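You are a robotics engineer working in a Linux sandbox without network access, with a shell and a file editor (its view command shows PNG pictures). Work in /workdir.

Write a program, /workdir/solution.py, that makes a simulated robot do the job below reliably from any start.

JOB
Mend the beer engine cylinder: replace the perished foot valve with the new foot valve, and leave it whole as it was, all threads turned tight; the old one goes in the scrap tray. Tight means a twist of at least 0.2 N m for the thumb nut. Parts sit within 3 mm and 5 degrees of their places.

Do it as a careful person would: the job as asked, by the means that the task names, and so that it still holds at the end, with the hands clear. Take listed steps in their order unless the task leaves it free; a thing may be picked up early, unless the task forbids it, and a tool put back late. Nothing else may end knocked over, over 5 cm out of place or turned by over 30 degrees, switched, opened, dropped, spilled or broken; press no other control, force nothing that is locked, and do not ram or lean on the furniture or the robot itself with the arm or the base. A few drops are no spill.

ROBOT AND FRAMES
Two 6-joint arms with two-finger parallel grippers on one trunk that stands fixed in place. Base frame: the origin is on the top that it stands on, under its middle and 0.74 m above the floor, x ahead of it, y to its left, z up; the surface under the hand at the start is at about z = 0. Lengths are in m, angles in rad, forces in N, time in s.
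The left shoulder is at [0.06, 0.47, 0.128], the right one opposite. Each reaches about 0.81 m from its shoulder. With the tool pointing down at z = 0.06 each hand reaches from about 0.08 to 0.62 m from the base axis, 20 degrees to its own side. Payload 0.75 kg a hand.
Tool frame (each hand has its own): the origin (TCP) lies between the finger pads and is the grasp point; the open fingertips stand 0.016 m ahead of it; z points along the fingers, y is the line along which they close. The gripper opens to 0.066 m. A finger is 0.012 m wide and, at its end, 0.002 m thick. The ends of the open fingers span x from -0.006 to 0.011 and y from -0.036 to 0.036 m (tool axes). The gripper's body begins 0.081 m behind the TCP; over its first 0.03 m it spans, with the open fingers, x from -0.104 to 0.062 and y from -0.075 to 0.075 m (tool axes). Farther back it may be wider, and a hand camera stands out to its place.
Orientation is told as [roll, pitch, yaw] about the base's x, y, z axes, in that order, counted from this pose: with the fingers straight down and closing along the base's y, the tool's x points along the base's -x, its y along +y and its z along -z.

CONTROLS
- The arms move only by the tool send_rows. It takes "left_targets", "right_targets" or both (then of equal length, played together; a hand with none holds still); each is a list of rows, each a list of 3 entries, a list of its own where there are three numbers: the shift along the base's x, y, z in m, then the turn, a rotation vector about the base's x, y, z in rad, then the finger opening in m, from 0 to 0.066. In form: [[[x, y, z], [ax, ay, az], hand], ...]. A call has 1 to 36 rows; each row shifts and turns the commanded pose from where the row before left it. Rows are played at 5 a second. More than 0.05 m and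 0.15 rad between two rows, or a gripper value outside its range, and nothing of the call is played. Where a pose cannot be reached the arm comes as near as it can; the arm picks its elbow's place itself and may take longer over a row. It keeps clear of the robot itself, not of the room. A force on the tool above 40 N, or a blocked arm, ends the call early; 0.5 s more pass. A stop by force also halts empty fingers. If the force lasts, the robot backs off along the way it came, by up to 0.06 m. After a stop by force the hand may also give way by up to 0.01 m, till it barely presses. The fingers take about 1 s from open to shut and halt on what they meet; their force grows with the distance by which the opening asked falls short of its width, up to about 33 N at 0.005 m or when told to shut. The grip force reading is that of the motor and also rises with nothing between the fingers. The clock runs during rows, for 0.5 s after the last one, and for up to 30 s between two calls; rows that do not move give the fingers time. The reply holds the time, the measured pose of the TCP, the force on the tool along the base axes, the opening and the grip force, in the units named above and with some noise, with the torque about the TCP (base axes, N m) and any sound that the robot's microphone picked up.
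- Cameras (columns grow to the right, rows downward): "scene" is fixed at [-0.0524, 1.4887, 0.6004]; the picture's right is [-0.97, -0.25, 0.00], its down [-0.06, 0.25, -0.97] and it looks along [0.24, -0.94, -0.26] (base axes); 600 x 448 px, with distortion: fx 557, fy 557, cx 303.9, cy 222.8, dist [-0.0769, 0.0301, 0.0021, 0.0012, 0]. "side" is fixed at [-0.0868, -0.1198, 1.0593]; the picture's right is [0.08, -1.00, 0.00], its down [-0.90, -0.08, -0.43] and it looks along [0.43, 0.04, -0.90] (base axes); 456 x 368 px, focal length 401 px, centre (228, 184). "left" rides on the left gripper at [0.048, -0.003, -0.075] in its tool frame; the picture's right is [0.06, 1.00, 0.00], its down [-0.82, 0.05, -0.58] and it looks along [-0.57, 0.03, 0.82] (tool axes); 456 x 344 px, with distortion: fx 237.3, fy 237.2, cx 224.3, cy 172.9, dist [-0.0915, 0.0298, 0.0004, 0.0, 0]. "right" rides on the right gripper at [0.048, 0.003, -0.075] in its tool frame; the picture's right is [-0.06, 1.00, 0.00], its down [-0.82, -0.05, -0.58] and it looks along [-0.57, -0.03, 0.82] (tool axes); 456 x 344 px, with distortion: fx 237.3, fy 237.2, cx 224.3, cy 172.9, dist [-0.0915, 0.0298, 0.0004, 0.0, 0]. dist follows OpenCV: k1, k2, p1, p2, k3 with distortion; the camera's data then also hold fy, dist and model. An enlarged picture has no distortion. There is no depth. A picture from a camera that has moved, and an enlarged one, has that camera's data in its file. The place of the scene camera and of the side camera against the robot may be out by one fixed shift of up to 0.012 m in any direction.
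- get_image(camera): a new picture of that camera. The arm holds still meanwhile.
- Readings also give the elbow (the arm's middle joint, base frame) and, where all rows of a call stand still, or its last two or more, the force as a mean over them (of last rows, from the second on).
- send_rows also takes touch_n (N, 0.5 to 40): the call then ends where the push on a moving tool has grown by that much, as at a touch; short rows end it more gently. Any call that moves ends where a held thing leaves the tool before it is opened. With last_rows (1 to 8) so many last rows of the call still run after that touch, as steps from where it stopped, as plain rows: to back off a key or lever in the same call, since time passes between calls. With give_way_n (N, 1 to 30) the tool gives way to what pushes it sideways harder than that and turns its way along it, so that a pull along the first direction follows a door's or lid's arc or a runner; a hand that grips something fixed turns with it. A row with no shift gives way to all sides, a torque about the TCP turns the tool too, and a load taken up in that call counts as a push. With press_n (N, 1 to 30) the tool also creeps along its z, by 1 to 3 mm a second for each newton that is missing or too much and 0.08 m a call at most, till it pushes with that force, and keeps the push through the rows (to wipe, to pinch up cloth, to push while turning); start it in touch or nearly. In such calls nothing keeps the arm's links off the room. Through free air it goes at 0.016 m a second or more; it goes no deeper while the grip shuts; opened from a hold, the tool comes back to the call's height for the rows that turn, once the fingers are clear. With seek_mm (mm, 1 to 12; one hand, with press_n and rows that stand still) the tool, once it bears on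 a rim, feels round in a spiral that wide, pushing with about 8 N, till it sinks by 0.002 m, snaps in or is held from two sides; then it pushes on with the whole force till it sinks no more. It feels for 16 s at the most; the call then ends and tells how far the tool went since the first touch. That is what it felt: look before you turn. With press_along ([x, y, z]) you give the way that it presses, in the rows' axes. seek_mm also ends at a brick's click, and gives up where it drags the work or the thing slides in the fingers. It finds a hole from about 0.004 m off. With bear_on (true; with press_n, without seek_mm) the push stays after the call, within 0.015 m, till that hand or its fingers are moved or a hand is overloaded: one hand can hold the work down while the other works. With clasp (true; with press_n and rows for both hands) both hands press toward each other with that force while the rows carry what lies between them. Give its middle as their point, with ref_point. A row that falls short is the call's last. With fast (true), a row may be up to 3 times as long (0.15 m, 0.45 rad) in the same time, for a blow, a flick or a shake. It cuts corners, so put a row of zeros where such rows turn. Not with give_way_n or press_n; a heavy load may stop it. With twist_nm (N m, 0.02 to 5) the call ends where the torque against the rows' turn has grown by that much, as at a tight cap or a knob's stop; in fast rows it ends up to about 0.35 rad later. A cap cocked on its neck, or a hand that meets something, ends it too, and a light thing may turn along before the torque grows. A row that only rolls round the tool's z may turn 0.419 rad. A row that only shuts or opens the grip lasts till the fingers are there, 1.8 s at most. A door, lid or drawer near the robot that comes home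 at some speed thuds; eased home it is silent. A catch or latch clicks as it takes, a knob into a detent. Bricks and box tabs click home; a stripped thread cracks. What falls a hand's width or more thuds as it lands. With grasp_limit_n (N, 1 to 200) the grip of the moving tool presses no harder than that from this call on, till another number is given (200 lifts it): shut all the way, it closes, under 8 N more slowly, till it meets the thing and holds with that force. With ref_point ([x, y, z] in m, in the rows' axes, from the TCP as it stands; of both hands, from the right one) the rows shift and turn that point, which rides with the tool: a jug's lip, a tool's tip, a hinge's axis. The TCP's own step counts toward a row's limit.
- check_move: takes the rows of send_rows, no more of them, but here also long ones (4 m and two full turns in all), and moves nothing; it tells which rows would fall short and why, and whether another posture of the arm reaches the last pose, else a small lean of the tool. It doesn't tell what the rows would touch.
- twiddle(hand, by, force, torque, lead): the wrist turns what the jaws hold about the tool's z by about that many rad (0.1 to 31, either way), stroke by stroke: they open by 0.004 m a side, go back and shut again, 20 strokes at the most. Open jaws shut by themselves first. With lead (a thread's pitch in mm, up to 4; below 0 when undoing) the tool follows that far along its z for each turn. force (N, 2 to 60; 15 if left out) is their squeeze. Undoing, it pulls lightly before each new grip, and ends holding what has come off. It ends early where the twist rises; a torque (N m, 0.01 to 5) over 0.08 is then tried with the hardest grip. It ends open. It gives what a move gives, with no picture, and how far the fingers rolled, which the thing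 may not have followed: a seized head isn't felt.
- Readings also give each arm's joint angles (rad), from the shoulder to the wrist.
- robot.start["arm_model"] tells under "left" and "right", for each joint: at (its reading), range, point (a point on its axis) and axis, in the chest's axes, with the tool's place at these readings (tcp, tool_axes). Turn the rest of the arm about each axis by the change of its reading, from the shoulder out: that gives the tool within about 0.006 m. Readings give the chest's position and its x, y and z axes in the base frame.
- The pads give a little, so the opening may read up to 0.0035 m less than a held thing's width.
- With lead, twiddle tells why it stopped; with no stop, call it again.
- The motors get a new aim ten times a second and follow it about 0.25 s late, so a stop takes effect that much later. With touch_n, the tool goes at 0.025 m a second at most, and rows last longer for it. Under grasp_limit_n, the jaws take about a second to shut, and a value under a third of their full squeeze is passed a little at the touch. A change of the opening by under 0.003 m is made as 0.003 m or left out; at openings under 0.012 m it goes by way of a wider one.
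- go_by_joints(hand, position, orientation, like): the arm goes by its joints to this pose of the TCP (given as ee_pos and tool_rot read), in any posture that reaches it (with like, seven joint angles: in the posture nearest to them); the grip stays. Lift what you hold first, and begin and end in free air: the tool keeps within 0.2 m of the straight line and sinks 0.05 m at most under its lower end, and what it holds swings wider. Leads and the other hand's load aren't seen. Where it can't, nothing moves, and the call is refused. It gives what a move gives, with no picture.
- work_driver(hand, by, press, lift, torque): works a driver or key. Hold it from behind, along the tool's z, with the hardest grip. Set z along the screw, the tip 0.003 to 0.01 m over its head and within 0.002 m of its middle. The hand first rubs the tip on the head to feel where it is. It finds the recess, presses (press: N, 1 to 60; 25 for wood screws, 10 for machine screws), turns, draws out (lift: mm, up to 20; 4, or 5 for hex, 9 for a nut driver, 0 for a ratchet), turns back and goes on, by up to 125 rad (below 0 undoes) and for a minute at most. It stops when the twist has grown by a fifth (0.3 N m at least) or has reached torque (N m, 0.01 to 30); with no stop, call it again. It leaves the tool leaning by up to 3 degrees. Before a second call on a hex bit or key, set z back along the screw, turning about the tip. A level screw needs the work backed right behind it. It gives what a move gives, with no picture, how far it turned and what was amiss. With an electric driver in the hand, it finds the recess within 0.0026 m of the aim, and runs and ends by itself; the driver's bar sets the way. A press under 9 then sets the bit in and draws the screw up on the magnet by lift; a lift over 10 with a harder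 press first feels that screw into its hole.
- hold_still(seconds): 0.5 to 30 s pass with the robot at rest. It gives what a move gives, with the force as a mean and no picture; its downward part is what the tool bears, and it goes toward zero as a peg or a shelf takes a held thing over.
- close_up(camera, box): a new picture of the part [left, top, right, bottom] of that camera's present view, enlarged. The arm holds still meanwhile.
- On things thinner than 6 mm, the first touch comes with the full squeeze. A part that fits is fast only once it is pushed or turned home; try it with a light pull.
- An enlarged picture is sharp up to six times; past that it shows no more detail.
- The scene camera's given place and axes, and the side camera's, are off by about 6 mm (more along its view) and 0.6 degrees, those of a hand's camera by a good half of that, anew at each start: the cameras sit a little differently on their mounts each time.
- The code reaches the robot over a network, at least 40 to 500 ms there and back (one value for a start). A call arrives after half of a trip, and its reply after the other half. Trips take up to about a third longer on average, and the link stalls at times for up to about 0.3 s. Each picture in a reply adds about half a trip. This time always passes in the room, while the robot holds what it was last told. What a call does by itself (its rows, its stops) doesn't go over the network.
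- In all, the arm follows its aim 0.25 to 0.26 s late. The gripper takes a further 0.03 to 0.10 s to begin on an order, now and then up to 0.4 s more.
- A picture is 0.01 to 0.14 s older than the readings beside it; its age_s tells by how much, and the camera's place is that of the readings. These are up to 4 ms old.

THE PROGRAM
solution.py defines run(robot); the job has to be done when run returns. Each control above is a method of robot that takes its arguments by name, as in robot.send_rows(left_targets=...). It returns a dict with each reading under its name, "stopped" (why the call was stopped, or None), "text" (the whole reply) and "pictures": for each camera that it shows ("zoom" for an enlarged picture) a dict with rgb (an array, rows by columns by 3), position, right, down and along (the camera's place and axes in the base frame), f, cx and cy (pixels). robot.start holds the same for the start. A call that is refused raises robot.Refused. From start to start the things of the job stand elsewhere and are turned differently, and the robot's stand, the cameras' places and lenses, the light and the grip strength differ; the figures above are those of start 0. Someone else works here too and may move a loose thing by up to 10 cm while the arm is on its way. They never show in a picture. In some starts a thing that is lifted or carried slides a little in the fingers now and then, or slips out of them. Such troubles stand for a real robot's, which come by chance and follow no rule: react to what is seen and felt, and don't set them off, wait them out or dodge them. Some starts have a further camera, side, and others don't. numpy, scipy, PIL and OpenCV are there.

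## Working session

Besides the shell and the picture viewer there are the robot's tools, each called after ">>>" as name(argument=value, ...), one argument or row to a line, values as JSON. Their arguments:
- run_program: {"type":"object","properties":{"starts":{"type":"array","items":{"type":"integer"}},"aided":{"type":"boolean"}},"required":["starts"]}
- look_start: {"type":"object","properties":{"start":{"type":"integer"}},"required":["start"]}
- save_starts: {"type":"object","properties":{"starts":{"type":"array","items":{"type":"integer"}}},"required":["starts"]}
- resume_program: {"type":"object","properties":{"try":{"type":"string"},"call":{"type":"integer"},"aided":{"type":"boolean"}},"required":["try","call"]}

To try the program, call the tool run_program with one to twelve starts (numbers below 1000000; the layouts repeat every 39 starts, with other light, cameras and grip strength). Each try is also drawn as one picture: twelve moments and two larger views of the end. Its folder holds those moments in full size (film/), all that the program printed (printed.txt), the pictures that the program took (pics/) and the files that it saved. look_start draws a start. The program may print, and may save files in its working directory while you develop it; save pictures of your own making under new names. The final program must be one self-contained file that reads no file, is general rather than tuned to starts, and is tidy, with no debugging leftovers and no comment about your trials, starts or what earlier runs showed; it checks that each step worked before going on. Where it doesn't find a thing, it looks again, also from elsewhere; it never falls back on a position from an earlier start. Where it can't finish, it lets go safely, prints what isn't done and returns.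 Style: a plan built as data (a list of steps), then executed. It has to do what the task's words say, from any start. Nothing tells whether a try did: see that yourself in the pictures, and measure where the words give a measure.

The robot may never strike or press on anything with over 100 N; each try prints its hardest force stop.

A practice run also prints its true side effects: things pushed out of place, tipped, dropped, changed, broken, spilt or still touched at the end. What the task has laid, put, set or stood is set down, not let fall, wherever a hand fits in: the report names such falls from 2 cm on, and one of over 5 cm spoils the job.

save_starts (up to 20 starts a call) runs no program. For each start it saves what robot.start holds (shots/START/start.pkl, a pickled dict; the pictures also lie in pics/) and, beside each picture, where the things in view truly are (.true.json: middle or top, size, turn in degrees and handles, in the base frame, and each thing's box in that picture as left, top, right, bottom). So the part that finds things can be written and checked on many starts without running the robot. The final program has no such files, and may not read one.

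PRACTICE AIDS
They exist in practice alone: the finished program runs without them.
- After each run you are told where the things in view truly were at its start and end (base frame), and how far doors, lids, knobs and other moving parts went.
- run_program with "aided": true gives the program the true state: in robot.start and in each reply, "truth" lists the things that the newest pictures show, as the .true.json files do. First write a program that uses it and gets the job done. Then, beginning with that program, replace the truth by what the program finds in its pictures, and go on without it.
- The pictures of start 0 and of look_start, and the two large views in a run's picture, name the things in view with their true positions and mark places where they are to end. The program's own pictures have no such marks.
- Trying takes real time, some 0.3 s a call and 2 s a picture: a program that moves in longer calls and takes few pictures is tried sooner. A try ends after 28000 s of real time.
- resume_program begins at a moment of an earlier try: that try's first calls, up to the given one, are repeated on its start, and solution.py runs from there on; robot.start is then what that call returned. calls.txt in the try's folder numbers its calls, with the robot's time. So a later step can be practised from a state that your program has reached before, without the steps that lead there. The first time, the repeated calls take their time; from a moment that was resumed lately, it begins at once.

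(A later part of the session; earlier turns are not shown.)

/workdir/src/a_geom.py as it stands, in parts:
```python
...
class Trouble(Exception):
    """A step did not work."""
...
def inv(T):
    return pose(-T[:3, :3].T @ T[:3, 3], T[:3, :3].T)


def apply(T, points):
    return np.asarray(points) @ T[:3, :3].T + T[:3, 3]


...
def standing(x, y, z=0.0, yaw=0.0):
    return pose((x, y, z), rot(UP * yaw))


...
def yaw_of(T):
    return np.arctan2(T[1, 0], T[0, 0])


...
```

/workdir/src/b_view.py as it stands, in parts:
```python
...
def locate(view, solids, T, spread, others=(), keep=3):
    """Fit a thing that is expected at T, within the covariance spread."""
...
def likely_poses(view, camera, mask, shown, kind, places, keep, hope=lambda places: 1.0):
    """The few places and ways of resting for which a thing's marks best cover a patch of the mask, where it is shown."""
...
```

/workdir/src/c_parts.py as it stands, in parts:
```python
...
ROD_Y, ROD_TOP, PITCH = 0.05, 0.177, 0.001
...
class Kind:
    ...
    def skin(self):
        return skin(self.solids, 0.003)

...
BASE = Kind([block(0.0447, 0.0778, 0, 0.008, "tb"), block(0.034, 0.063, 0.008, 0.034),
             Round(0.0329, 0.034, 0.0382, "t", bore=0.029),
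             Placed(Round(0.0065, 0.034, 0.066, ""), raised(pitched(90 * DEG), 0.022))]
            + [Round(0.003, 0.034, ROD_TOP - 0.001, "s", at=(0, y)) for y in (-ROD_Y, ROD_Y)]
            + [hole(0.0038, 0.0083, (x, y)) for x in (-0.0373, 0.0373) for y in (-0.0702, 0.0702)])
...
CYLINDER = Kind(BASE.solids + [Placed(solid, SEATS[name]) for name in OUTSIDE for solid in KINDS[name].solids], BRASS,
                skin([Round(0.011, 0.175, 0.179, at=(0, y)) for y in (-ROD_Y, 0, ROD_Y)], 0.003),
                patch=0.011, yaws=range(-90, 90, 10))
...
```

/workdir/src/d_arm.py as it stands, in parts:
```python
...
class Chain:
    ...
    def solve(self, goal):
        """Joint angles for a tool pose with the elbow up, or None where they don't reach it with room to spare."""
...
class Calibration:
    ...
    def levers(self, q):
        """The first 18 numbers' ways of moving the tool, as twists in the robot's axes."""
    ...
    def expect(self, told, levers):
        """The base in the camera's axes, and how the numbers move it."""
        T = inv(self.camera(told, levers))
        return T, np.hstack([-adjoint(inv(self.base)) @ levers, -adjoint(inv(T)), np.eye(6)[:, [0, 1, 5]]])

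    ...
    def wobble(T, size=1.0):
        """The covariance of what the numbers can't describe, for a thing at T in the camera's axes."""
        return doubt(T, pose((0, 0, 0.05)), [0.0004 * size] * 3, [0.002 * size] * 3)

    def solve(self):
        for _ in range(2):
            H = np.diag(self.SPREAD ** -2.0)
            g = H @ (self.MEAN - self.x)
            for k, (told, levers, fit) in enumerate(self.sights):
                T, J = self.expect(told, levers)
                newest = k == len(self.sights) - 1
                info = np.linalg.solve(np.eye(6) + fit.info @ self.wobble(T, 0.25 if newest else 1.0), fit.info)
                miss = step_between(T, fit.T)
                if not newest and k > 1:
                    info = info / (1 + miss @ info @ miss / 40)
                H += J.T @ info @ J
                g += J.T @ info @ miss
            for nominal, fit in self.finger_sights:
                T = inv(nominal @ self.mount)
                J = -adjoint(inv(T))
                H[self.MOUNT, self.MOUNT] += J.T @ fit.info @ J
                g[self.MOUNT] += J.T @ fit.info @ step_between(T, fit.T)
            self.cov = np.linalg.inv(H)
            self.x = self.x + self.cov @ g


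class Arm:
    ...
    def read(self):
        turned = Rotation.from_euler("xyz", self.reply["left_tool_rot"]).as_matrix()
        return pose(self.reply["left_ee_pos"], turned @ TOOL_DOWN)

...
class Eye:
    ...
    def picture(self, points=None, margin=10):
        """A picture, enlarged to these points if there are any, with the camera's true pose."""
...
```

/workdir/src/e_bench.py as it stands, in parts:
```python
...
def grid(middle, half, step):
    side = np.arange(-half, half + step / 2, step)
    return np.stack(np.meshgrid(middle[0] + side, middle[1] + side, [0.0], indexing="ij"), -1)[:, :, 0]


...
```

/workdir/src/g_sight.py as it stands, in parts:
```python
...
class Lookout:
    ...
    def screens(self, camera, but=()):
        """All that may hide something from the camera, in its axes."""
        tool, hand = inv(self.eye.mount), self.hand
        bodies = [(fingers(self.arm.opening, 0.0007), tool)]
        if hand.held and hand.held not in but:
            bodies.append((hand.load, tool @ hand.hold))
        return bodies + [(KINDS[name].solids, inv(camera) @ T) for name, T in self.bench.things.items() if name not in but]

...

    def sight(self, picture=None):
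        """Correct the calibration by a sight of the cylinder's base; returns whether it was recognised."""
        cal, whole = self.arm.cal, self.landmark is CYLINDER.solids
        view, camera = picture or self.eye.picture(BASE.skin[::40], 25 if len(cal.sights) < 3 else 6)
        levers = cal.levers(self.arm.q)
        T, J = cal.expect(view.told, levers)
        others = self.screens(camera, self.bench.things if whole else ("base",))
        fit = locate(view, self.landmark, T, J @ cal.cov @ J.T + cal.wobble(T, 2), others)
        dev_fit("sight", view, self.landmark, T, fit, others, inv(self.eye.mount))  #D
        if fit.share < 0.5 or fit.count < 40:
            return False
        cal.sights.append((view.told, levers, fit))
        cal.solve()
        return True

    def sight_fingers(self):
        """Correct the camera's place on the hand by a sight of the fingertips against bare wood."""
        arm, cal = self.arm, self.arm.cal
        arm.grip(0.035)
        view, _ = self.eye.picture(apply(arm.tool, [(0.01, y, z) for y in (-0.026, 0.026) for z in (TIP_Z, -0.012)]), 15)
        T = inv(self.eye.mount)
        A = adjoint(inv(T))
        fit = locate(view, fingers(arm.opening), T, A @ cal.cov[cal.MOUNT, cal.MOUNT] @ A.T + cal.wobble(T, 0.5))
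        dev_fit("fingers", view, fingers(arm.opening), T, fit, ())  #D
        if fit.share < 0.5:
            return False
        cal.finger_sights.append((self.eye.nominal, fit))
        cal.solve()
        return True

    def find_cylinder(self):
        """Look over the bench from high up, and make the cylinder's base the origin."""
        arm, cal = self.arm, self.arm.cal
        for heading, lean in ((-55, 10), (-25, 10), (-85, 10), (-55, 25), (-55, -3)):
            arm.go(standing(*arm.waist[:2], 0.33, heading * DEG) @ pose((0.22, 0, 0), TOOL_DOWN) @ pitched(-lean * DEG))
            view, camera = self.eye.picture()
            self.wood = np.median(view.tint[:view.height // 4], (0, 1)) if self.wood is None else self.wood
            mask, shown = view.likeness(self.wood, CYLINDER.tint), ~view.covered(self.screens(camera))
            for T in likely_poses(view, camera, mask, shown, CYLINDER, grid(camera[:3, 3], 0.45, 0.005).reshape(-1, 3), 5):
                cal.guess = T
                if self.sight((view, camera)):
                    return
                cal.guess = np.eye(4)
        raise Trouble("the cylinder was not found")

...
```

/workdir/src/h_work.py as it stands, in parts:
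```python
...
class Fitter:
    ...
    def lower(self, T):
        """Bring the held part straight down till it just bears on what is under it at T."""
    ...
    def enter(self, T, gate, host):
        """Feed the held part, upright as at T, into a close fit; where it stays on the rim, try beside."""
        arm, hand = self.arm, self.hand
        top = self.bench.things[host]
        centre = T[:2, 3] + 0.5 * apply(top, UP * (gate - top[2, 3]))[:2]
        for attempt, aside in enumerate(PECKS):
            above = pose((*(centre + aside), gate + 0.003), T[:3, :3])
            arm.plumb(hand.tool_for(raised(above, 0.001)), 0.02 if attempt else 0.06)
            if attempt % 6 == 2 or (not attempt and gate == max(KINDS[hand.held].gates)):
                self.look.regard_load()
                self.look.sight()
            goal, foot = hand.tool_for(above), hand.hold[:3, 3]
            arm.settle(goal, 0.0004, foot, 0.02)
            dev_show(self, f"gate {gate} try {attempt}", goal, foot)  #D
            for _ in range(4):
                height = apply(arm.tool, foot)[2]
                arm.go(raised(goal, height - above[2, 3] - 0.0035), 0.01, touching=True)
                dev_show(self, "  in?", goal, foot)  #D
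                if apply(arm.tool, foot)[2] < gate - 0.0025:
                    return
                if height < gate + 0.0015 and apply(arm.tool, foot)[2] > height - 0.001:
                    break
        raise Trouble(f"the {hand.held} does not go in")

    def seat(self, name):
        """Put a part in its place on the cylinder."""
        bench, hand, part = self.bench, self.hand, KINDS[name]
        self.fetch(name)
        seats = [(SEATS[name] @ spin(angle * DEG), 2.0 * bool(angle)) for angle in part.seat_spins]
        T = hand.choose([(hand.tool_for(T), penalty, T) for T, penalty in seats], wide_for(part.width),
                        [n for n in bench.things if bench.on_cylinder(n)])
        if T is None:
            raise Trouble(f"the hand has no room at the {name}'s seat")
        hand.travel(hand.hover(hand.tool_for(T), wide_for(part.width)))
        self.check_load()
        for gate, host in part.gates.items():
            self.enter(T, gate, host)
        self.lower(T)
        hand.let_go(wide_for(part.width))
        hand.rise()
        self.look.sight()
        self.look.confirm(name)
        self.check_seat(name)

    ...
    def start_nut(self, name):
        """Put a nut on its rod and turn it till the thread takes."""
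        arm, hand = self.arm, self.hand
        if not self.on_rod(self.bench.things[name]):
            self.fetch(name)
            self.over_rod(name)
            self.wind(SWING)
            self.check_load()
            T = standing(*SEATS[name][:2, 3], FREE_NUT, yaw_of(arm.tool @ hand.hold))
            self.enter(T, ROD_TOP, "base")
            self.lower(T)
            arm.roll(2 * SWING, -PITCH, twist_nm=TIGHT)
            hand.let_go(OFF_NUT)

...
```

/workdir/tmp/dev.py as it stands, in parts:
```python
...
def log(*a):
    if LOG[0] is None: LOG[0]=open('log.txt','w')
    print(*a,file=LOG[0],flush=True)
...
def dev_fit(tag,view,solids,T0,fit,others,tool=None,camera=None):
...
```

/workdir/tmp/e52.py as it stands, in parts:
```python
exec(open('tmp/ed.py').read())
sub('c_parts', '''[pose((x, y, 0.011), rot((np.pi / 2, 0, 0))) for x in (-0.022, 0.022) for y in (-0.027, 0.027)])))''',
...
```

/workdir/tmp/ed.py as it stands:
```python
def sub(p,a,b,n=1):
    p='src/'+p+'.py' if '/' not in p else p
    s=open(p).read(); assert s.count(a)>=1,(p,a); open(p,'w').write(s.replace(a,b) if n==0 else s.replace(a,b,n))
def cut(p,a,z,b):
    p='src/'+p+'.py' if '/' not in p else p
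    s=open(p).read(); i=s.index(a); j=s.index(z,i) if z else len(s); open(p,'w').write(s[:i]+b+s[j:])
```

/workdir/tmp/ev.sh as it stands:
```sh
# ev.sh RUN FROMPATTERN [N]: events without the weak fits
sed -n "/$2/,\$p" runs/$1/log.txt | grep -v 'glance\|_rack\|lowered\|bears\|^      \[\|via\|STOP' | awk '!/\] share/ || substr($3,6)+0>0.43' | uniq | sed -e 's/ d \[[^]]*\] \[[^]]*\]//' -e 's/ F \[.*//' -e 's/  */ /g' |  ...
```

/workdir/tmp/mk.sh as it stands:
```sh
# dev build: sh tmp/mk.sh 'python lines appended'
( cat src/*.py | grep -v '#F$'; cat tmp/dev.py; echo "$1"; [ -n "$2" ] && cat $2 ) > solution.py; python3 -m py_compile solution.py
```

View /workdir/tmp/m.png

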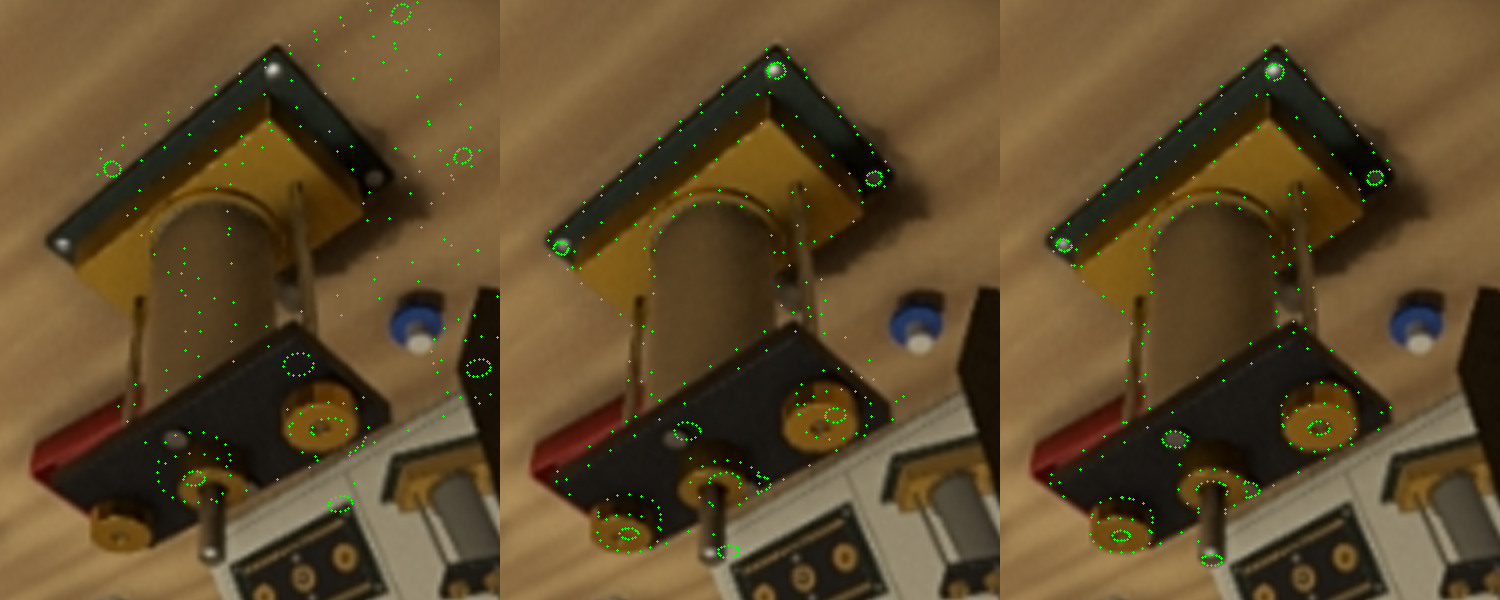

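```bash
cd /workdir && python3 - <<'EOF'
import glob,re,collections
st=collections.defaultdict(list)
for p in sorted(glob.glob('runs/*/log.txt')):
    step=None; cur=None
    for l in open(p):
        if l.startswith('STEP'): step=l.split()[1]
        m=re.match(r'\s+gate ([\d.]+) try (\d+)',l)
        if m:
            key=(step,m[1])
            if m[2]=='0': st[key].append(0)
            else: st[key][-1]=int(m[2])
for k,v in sorted(st.items(),key=lambda kv:(int(kv[0][0]),-float(kv[0][1]))): print(k,len(v),[x for x in v if x])
EOF
for d in runs/06[0-2]_* runs/059*; do echo $d $(grep '_sight' $d/log.txt | head -6 | awk '{print $3}') $(grep -m1 '_sight' $d/log.txt | sed 's/.* d //'); done
```

```text
('9', '0.034') 23 [1, 1, 1]
('10', '0.052') 23 [1]
('10', '0.038') 23 []
('11', '0.045') 23 []
('12', '0.155') 23 [1, 1]
('13', '0.212') 27 []
('13', '0.171') 27 [8, 16, 9, 3, 3]
('13', '0.155') 26 [2, 1]
('14', '0.177') 22 [1, 2, 1, 2]
('15', '0.177') 22 [1, 1, 1, 1, 1]
runs/060_start2
runs/061_start0 0.76/0.73 0.79/0.77 0.78/0.76 0.74/0.73 0.78/0.73 0.69/0.65 [ 7.7 -0.5 -6. ] [ 0.4 -0. -0.5]
runs/061_start12 0.72/0.69 0.74/0.72 0.72/0.70 0.70/0.67 0.75/0.72 0.75/0.70 [ 2.3 15.5 -2.6] [ 2.7 -0. 3.8]
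runs/061_start16 0.75/0.73 0.71/0.68 0.69/0.66 0.66/0.64 0.74/0.72 0.72/0.68 [ 4. -14.3 -9.9] [-4.3 0.7 -0.9]
runs/061_start22 0.72/0.70 0.69/0.68 0.67/0.66 0.66/0.65 0.68/0.65 0.70/0.65 [ 9.2 11.3 -6.1] [ 2.6 -0.5 3.6]
runs/061_start4 0.74/0.72 0.78/0.75 0.74/0.73 0.68/0.64 0.75/0.72 0.68/0.66 [10.2 21.7 -5.5] [ 1.5 -1.4 7.1]
runs/061_start8 0.75/0.72 0.70/0.69 0.70/0.68 0.68/0.66 0.72/0.69 0.72/0.70 [-12.5 8.5 9.7] [1.2 2.4 1.7]
runs/062_start1 0.77/0.74 0.73/0.71 0.73/0.71 0.70/0.68 0.74/0.72 0.75/0.68 [0.5 3.6 0.4] [1.1 0.4 0.4]
runs/062_start10 0.75/0.72 0.76/0.74 0.78/0.75 0.73/0.72 0.80/0.77 0.76/0.73 [ 2.2 -9.6 -0.8] [-2.1 -0.2 -1.3]
runs/062_start13 0.75/0.72 0.80/0.77 0.76/0.73 0.71/0.70 0.78/0.74 0.70/0.68 [ 17.9 -18.1 -8.1] [-2.2 -2.5 -4.1]
runs/062_start15 0.76/0.74 0.72/0.71 0.71/0.69 0.71/0.71 0.76/0.72 0.73/0.68 [16.1 12.3 -5.7] [ 1.9 -2.3 2.4]
runs/062_start18 0.79/0.77 0.71/0.70 0.73/0.70 0.73/0.72 0.78/0.77 0.76/0.70 [-0.4 -9. 0.1] [-0.2 1.7 -5. ]
runs/062_start19 0.72/0.71 0.76/0.73 0.75/0.72 0.74/0.73 0.75/0.71 0.74/0.67 [-7.8 -1.7 1.2] [ 0.6 1.1 -0.8]
runs/062_start21 0.75/0.72 0.78/0.76 0.75/0.73 0.74/0.72 0.78/0.74 0.74/0.69 [ 10.2 -18.7 -5.1] [-2.5 -0.5 -4.8]
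runs/062_start24 0.74/0.72 0.80/0.78 0.77/0.75 0.72/0.70 0.78/0.75 0.74/0.69 [ 12.3 -15.8 -8.3] [-2.4 -1.7 -2.8]
runs/062_start27 0.48/0.47 0.22/0.20 0.29/0.27 0.69/0.66 0.77/0.76 0.74/0.72 [ 53.8 39. -18.9] [ 0.3 -1.3 3.2]
runs/062_start29 0.67/0.63 0.70/0.68 0.67/0.65 0.66/0.65 0.66/0.65 0.71/0.64 [ 8.7 8.6 -0.4] [-1.6 -0.3 4.8]
runs/062_start5 0.73/0.71 0.77/0.75 0.73/0.72 0.68/0.66 0.73/0.70 0.74/0.67 [18.5 11.7 -7.4] [ 2.8 -2. 2. ]
runs/062_start7 0.74/0.71 0.74/0.72 0.73/0.71 0.72/0.71 0.78/0.74 0.75/0.70 [ 17.3 -9.9 -13.6] [-0.5 -1.7 -2.3]
runs/059_start2
```

```bash
cd /workdir && cat > tmp/e53.py <<'EOF'
exec(open('tmp/ed.py').read())
cut('g_sight', '    def sight(self, picture=None):', '    def sight_fingers(self):', '''    def match(self, view, camera):
        """Fit the landmark where the calibration expects it; the whole cylinder again and again, while that gains."""
        cal, whole = self.arm.cal, self.landmark is CYLINDER.solids
        T, J = cal.expect(view.told, cal.levers(self.arm.q))
        spread = J @ cal.cov @ J.T + cal.wobble(T, 2)
        others = self.screens(camera, self.bench.things if whole else ("base",))
        fit = locate(view, self.landmark, T, spread, others)
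        while whole and (again := locate(view, self.landmark, fit.T, 4 * spread, others)).share > fit.share + 0.02:
            fit = again
            log("   again", round(fit.share, 2))  #D
        dev_fit("sight", view, self.landmark, T, fit, others, inv(self.eye.mount))  #D
        return fit

    def take_in(self, view, fit):
        """Correct the calibration by a fit of the landmark, if it is a good one; returns whether it is."""
        cal, good = self.arm.cal, fit.share >= 0.5 and fit.count >= 40
        if good:
            cal.sights.append((view.told, cal.levers(self.arm.q), fit))
            cal.solve()
        return good

    def sight(self):
        """Look at the cylinder's base to correct the calibration; returns whether it was recognised."""
        view, camera = self.eye.picture(BASE.skin[::40], 25 if len(self.arm.cal.sights) < 3 else 6)
        return self.take_in(view, self.match(view, camera))

''')
cut('g_sight', '            for T in likely_poses(view, camera, mask, shown, CYLINDER', '        raise Trouble("the cylinder was not found")', '''            fits = []
            for T in likely_poses(view, camera, mask, shown, CYLINDER, grid(camera[:3, 3], 0.45, 0.005).reshape(-1, 3), 5):
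                cal.guess = T
                fits.append(self.match(view, camera))
            if fits:
                fit = max(fits, key=lambda fit: fit.share * (fit.count > 150))
                cal.guess = standing(*apply(camera, fit.T[:3, 3])[:2], 0, yaw_of(camera @ fit.T))
                if self.take_in(view, fit):
                    return
            cal.guess = np.eye(4)
''')
sub('d_arm', 'if not newest and k > 1:', 'if not newest and len(self.sights) > 3:')
sub('h_work', '''        """Feed the held part, upright as at T, into a close fit; where it stays on the rim, try beside."""
''', '''        """Feed the held part, upright as at T, into a close fit.

        Where it stays on the rim, try beside; returns T, shifted by as much as the fit then turned out to be.
        """
''')
sub('h_work', '''                if apply(arm.tool, foot)[2] < gate - 0.0025:
                    return
''', '''                if apply(arm.tool, foot)[2] < gate - 0.0025:
                    return standing(*(apply(arm.tool, foot)[:2] - centre)) @ T if attempt > 1 else T
''')
sub('h_work', '''            self.enter(T, gate, host)
''', '''            T = self.enter(T, gate, host)
''')
sub('h_work', '''            self.enter(T, ROD_TOP, "base")
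            self.lower(T)
''', '''            self.lower(self.enter(T, ROD_TOP, "base"))
''')
EOF
python3 tmp/e53.py && grep -n 'sight(' src/*.py && sh tmp/mk.sh 'LAST=15'
```

```text
src/g_sight.py:55:    def sight(self):
src/h_work.py:40:                sights += look.sight()
src/h_work.py:124:                look.sight()
src/h_work.py:300:                self.look.sight()
src/h_work.py:330:        self.look.sight()
src/h_work.py:374:        look.sight()
src/h_work.py:458:        if not any(self.look.sight() and self.look.fit("cover", [SEATS["cover"]]) for _ in self.look.views(UP * 0.08, 0.34)):
```

>>> run_program(
  starts=[417],
)

```text
start 417: the program ran to its end; ended at 692 s after 558 calls; force stops 0; side effects: none; picture: runs/066_start417/film.png
truly, at the start (base frame, m): foot valve middle [0.453, 0.148, 0.017], turned 60.0 degrees; valve cage middle [0.329, 0.123, 0.047], turned -95.0 degrees; steel barrel middle [0.329, 0.123, 0.097], turned -95.0 degrees; piston middle [0.329, 0.123, 0.136], turned -95.0 degrees; top cover middle [0.329, 0.123, 0.165], turned -95.0 degrees; thumb nut middle [0.334, 0.173, 0.172], turned -95.0 degrees; thumb nut middle [0.324, 0.074, 0.172], turned -95.0 degrees; scrap tray top [0.415, -0.048, 0.004], turned 80.0 degrees; valve spindle middle [0.367, -0.282, 0.043], turned 85.0 degrees; coil spring middle [0.309, -0.276, 0.037], turned 85.0 degrees; tasting glass middle [0.302, -0.683, 0.035], turned 85.0 degrees; tasting glass middle [0.215, -0.674, 0.035], turned 85.0 degrees; tasting glass middle [0.39, -0.691, 0.035], turned 85.0 degrees; leaflet middle [0.598, -0.424, 0.133], turned -95.0 degrees; sealing ring middle [0.314, -0.219, 0.033], turned 85.0 degrees; measure badge middle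 [0.372, -0.226, 0.022], turned -95.0 degrees
truly, at the end (base frame, m): foot valve middle [0.328, 0.124, 0.035], turned 60.0 degrees; valve cage middle [0.328, 0.124, 0.047], turned -96.0 degrees; steel barrel middle [0.328, 0.125, 0.098], turned -95.0 degrees; piston middle [0.328, 0.124, 0.136], turned -95.0 degrees; top cover middle [0.328, 0.124, 0.165], turned -95.0 degrees; thumb nut middle [0.334, 0.173, 0.173], turned 27.0 degrees; thumb nut middle [0.182, 0.068, 0.007], turned 157.0 degrees; perished foot valve middle [0.41, -0.044, 0.016], turned -69.0 degrees; scrap tray top [0.416, -0.048, 0.004], turned 80.0 degrees; leaflet middle [0.623, 0.11, 0.133], turned -92.0 degrees; scrap tray middle [0.416, -0.048, 0.013], turned 80.0 degrees; valve spindle middle [0.367, -0.282, 0.043], turned 85.0 degrees; coil spring middle [0.309, -0.276, 0.037], turned 85.0 degrees; tasting glass middle [0.302, -0.683, 0.035], turned 85.0 degrees; tasting glass middle [0.215, -0.674, 0.035], turned 85.0 degrees; tasting glass middle [0.39, -0.691, 0.035], turned 85.0 degrees
```

```bash
cd /workdir && head -24 runs/066_start417/log.txt | cut -c1-120;  awk '/^STEP 13/,/^STEP 14/' runs/066_start417/log.txt | cut -c1-150; sh tmp/ev.sh 065_start425 '^STEP 14' 90 150 | grep -v 'stroke\|shut on\|in?'
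```

```text
STEP 0 find the things t=0 call 0 cpu 0
   again 0.71
  [001_sight] share 0.71/0.69 n 403 d [ 65.3  85.1 -17.3] [ 3.9 -3.9 12.8] 
  [002_sight] share 0.70/0.69 n 403 d [ 36.4  14.3 -11.3] [ 1.8 -3.9  3.1] 
   again 0.3
  [003_sight] share 0.30/0.28 n 321 d [ 27.6 -41.9  -6.5] [-5.3 -5.4 -6.8] 
   again 0.33
  [004_sight] share 0.33/0.26 n 430 d [ 43.9 -13.6  -0.1] [-0.3 10.6 -1.9] 
   again 0.43
   again 0.71
  [005_sight] share 0.71/0.69 n 403 d [120.2  14.3 -26.1] [ 4.  -3.9 12.9] 
  [006_sight] share 0.78/0.77 n 623 d [ 0.6 -3.5  2.2] [-0.5  0.   0.1] 
  [007_sight] share 0.75/0.72 n 681 d [-0.9 -2.2 -0.8] [ 0.4 -0.2 -0.1] 
  [008_sight] share 0.70/0.66 n 689 d [ 0.4 -0.6  0.9] [-0.1  0.1  0.1] 
  [009_sight] share 0.76/0.73 n 706 d [-0.2  0.  -0.1] [ 0.1  0.1 -0. ] 
  [010_leaflet] share 0.72/0.51 n 77 d [67.5 16.7  0. ] [-0.  -0.  27.4] at [302.2  10.9   0. ] tilt 0.0 yaw 3.4
  [011_leaflet] share 0.76/0.60 n 79 d [33.7 12.  -0. ] [ 0.   0.  27.5] at [323.7  10.1  -0. ] tilt 0.0 yaw 3.5
  [012_tray] share 0.04/0.00 n 19 d [-1.5 -0.1 -0. ] [ -0.    0.  149.9] at [ 190.7 -135.3   -0. ] tilt 0.0 yaw 149.9
  [013_tray] share 0.22/0.09 n 13 d [-8.3 12.2 -0. ] [ -0.    0.  150.5] at [ 163.4 -173.8   -0. ] tilt 0.0 yaw 150.5
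  [014_tray] share 0.25/0.17 n 35 d [24.7 -5.9  0. ] [-0.   0.  53.2] at [265.5 438.5   0. ] tilt 0.0 yaw 53.2
  [015_new_valve] share 0.78/0.76 n 153 d [-1.5  1.5  1.2] [-0.7 -0.5  0. ] at [123.2  34.4   1.2] tilt 0.9 yaw 0.0
  [016_glance]
  [017_tray] share 0.29/0.16 n 46 d [-43.5 -15.3  -0. ] [ -0.   -0.  129.9] at [113.4 434.9  -0. ] tilt 0.0 yaw 129.9
  [018_tray] share 0.36/0.20 n 50 d [-4.3 -2.3 -0. ] [  0.   -0.  129.7] at [112.9 438.5  -0. ] tilt 0.0 yaw 129.7
STEP 13 put back the cover t=552 call 455 cpu 49
   choose room 0.028 clutter 0.00 yaw -59.8 lean [ 0. -0.] at [  5.2 189.3  23.2]
   choose room 0.028 clutter 0.00 yaw -59.8 lean [ 0. -0.] at [  5.2 189.3  23.2]
  [088_cover] share 0.87/0.86 n 301 d [ 0.6 -0.3 -0.3] [-0.1 -0.1  0.1] at [  4.8 190.7  -0.2] tilt 0.1 yaw 30.3
   grip at t=560 off [ 0.3 -0.2  0.8] [-0.  -0.1 -0.2] F [3.0, -1.7, -0.8] Tz 0.02 o 66.1 q5 -0.68
   shut on cover: 57.7
   choose room 0.028 clutter 0.00 yaw -90.2 lean [-0.3 -0.1] at [ -0.   -2.2 173.2]
  [089_held] share 0.83/0.79 n 285 d [-0.2 -0.   0.5] [0.3 0.  0. ] at [ 2.2 -0.  24.7] tilt 179.4 yaw 89.8
      [0.83 0.82 0.79 0.73]
  [090_held] share 0.84/0.80 n 285 d [-0. -0.  0.] [ 0. -0.  0.] at [ 2.1 -0.  24.7] tilt 179.4 yaw 89.9
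      [0.84 0.82 0.8  0.74]
  [091_sight] share 0.00/0.00 n 0 d [0. 0. 0.] [0. 0. 0.] 
   gate 0.212 try 0 t=569 off [-0.2 -0.1 -0.1] [0.  0.1 0. ] F [2.8, -4.4, 1.0] Tz -0.02 o 57.7 q5 -0.80
     in? t=570 off [-0.9 -0.2 -3. ] [-0.2 -0.5 -0. ] F [3.5, -4.4, -0.4] Tz -0.04 o 57.7 q5 -0.79
     in? t=571 off [-0.6 -0.4 -6.4] [ 0.  -0.   0.1] F [0.0, 0.8, -0.4] Tz 0.01 o 57.7 q5 -0.79
   gate 0.171 try 0 t=572 off [-0.2  0.3 -0.2] [0.1 0.1 0.3] F [2.3, -3.7, -1.5] Tz 0.05 o 57.7 q5 -0.79
     in? t=573 off [-0.4  0.3 -3.5] [0.1 0.1 0.3] F [3.3, -3.7, -0.1] Tz 0.07 o 57.7 q5 -0.79
     in? t=574 off [-0.2  0.  -5.6] [-0.3 -0.2 -0.3] F [2.0, -3.0, -0.5] Tz 0.07 o 57.7 q5 -0.80
   gate 0.155 try 0 t=575 off [0.  0.2 0.7] [-0.1  0.2 -0.1] F [-0.1, -1.3, 1.1] Tz 0.02 o 57.7 q5 -0.80
     in? t=576 off [-0.3  0.4 -4.5] [-0.   0.1 -0.3] F [0.9, -0.8, -0.8] Tz -0.01 o 57.7 q5 -0.80
     in? t=577 off [-0.6  0.5 -8. ] [ 0.1  0.  -0. ] F [0.4, -1.3, 0.4] Tz -0.03 o 57.7 q5 -0.80
   lowered t=578 off [-0.7  0.2 -0.1] [ 0.2  0.1 -0. ] F [-1.5, 1.4, 1.3] Tz 0.01 o 57.7 q5 -0.80
   bears t=578 off [-0.7  0.1 -0.2] [ 0.2  0.1 -0. ] F [-1.3, 1.5, 3.1] Tz -0.03 o 57.7 q5 -0.80
  [092_sight] share 0.00/0.00 n 0 d [0. 0. 0.] [0. 0. 0.] 
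  [093_cover] share 0.86/0.80 n 275 d [-0.4  0.1 -0.2] [-0.3  0.1  0.2] at [ -1.1   0.3 148.6] tilt 0.3 yaw 0.1
STEP 14 run the left nut down t=581 call 484 cpu 51
STEP 14 run the left nut down t=835 call 493 cpu 44
 choose room 0.028 clutter 0.17 yaw 179.8 lean [ 0. -0.] at [-146.3 -43.7 19. ]
 [094_left_nut] share 0.62/0.62 n 263 at [-146.5 -43.5 -0.4] tilt 0.6 yaw -90.2
 grip at t=853 off [-0. 0.2 0.4] [ 0.3 0.1 -0.1]
TROUBLE the arm was stopped (stopped in row 3 (left hand): the held thing left the tool; the commanded pose is now the measured one) t 856.5 call 505 
 DROPPED left nut [-146.8 -45.2 14.5]
 find left nut
 [095_left_nut] share 0.78/0.72 n 131 at [-146.7 -53.5 -2.7] tilt 1.2 yaw -0.1
 [096_left_nut] share 0.75/0.70 n 134 at [-147.1 -52.1 -1.5] tilt 0.9 yaw -0.0
 choose room 0.028 clutter 0.22 yaw 180.0 lean [ 0. -0.] at [-147.6 -52.1 18.1]
 [097_left_nut] share 0.61/0.57 n 287 at [-147.1 -51.7 -0.6] tilt 0.4 yaw -90.0
 grip at t=894 off [ 0.5 0.6 -0.3] [ 0.1 -0.2 -0.2]
 [098_held] share 0.54/0.49 n 216 at [-0.2 0.1 18.1] tilt 178.3 yaw 89.5
 [099_held] share 0.55/0.53 n 217 at [-0.1 0.1 18.1] tilt 178.0 yaw 89.5
 gate 0.177 try 0 t=919 off [ 0.3 -0. -0.1] [-0. -0.1 0.2]
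 [101_left_nut] share 0.62/0.59 n 280 at [ 0.2 50.1 170.1] tilt 1.2 yaw -110.3
 height left nut 5.1 []
 [102_left_nut] share 0.63/0.61 n 274 at [ 0.2 49.8 165.1] tilt 1.6 yaw -110.2
 height left nut 0.1 []
STEP 15 run the right nut down t=1015 call 585 cpu 51
 choose room 0.028 clutter 0.00 yaw -15.1 lean [ 0. -0.] at [ 7.4 174.1 20.1]
 [103_right_nut] share 0.62/0.60 n 290 at [ 6.8 174.5 -0.3] tilt 0.3 yaw 74.9
 grip at t=1029 off [-0.7 -0. -0.2] [ 0.5 -0.5 -0.4]
 SOUND heard: thud
TROUBLE the arm was stopped (stopped in row 7 (left hand): the held thing left the tool; the commanded pose is now the measured one) t 1036.2 call 597
 DROPPED right nut [ 7. 90.9 195.8]
 find right nut
 [105_right_nut] share 0.77/0.76 n 164 at [-24.5 135.9 8.1] tilt 178.3 yaw -180.0
 [107_right_nut] share 0.66/0.64 n 208 at [-25.2 136.2 11.7] tilt 179.1 yaw -180.0
 choose room 0.028 clutter 0.00 yaw 60.2 lean [-35.5 20.8] at [-20.9 144.2 13.3]
 [112_right_nut] share 0.62/0.59 n 430 at [-26.4 136.5 10. ] tilt 179.7 yaw -180.0
 grip at t=1076 off [0.6 0.1 0. ] [-0.5 0.2 0.1]
 choose room 0.028 clutter 0.00 yaw 134.6 lean [33.6 33.4] at [ 21.2 218.8 21.7]
 [113_held] share 0.63/0.62 n 454 at [7.6 0. 6.5] tilt 42.1 yaw 66.8
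 [114_right_nut] share 0.48/0.47 n 451 at [ 19.3 218.3 10.6] tilt 88.4 yaw -135.6
 choose room 0.028 clutter 0.00 yaw -44.7 lean [-32.6 -33. ] at [ 9. 228.5 20.9]
 [116_right_nut] share 0.48/0.46 n 288 at [ 19.7 218.4 11.1] tilt 90.9 yaw -136.0
 grip at t=1124 off [-0.7 -0.2 -0.9] [-0.7 0.3 0.2]
 choose room 0.028 clutter 0.00 yaw -149.7 lean [ 21. -35.9] at [-195.5 -16.4 15.3]
 [117_held] share 0.66/0.65 n 194 at [-4.1 -0. 18. ] tilt 141.0 yaw -65.4
 [118_right_nut] share 0.58/0.55 n 243 at [-189.7 -11. -2.7] tilt 0.2 yaw 90.2
 choose room 0.028 clutter 0.00 yaw 0.2 lean [ 0. -0.] at [-189.3 -11. 18.1]
 [119_right_nut] share 0.58/0.55 n 283 at [-188.9 -11.7 -0.9] tilt 1.0 yaw 90.2
 grip at t=1166 off [ 0.1 -0.6 1.3] [-0.3 -0.1 0. ]
 [120_held] share 0.56/0.47 n 211 at [-1.2 -0. 19.5] tilt 179.3 yaw 90.0
 [121_held] share 0.59/0.55 n 216 at [-1.2 -0. 19.4] tilt 179.7 yaw 90.1
 [122_sight] share 0.79/0.75 n 202 
 gate 0.177 try 0 t=1192 off [-1.2 0.2 -1. ] [ 0.1 -0.4 -0.4]
 gate 0.177 try 1 t=1202 off [0. 0.1 0.8] [0.6 0.2 0.1]
 [123_right_nut] share 0.61/0.57 n 262 at [ 0.3 -50.2 169.8] tilt 0.7 yaw -119.1
 height right nut 4.8 []
 [124_right_nut] share 0.65/0.59 n 260 at [ 0.2 -50.4 166. ] tilt 0.5 yaw -119.1
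 height right nut 1.0 []
STEP 16 tighten the nuts t=1292 call 731 cpu 69
 [125_right_nut] share 0.59/0.55 n 280 at [ 0.2 -50.4 165.7] tilt 0.1 yaw -119.1
 height right nut 0.7 []
```

```bash
cd /workdir && sh tmp/mk.sh 'LAST=99'
```

```text
(no output)
```

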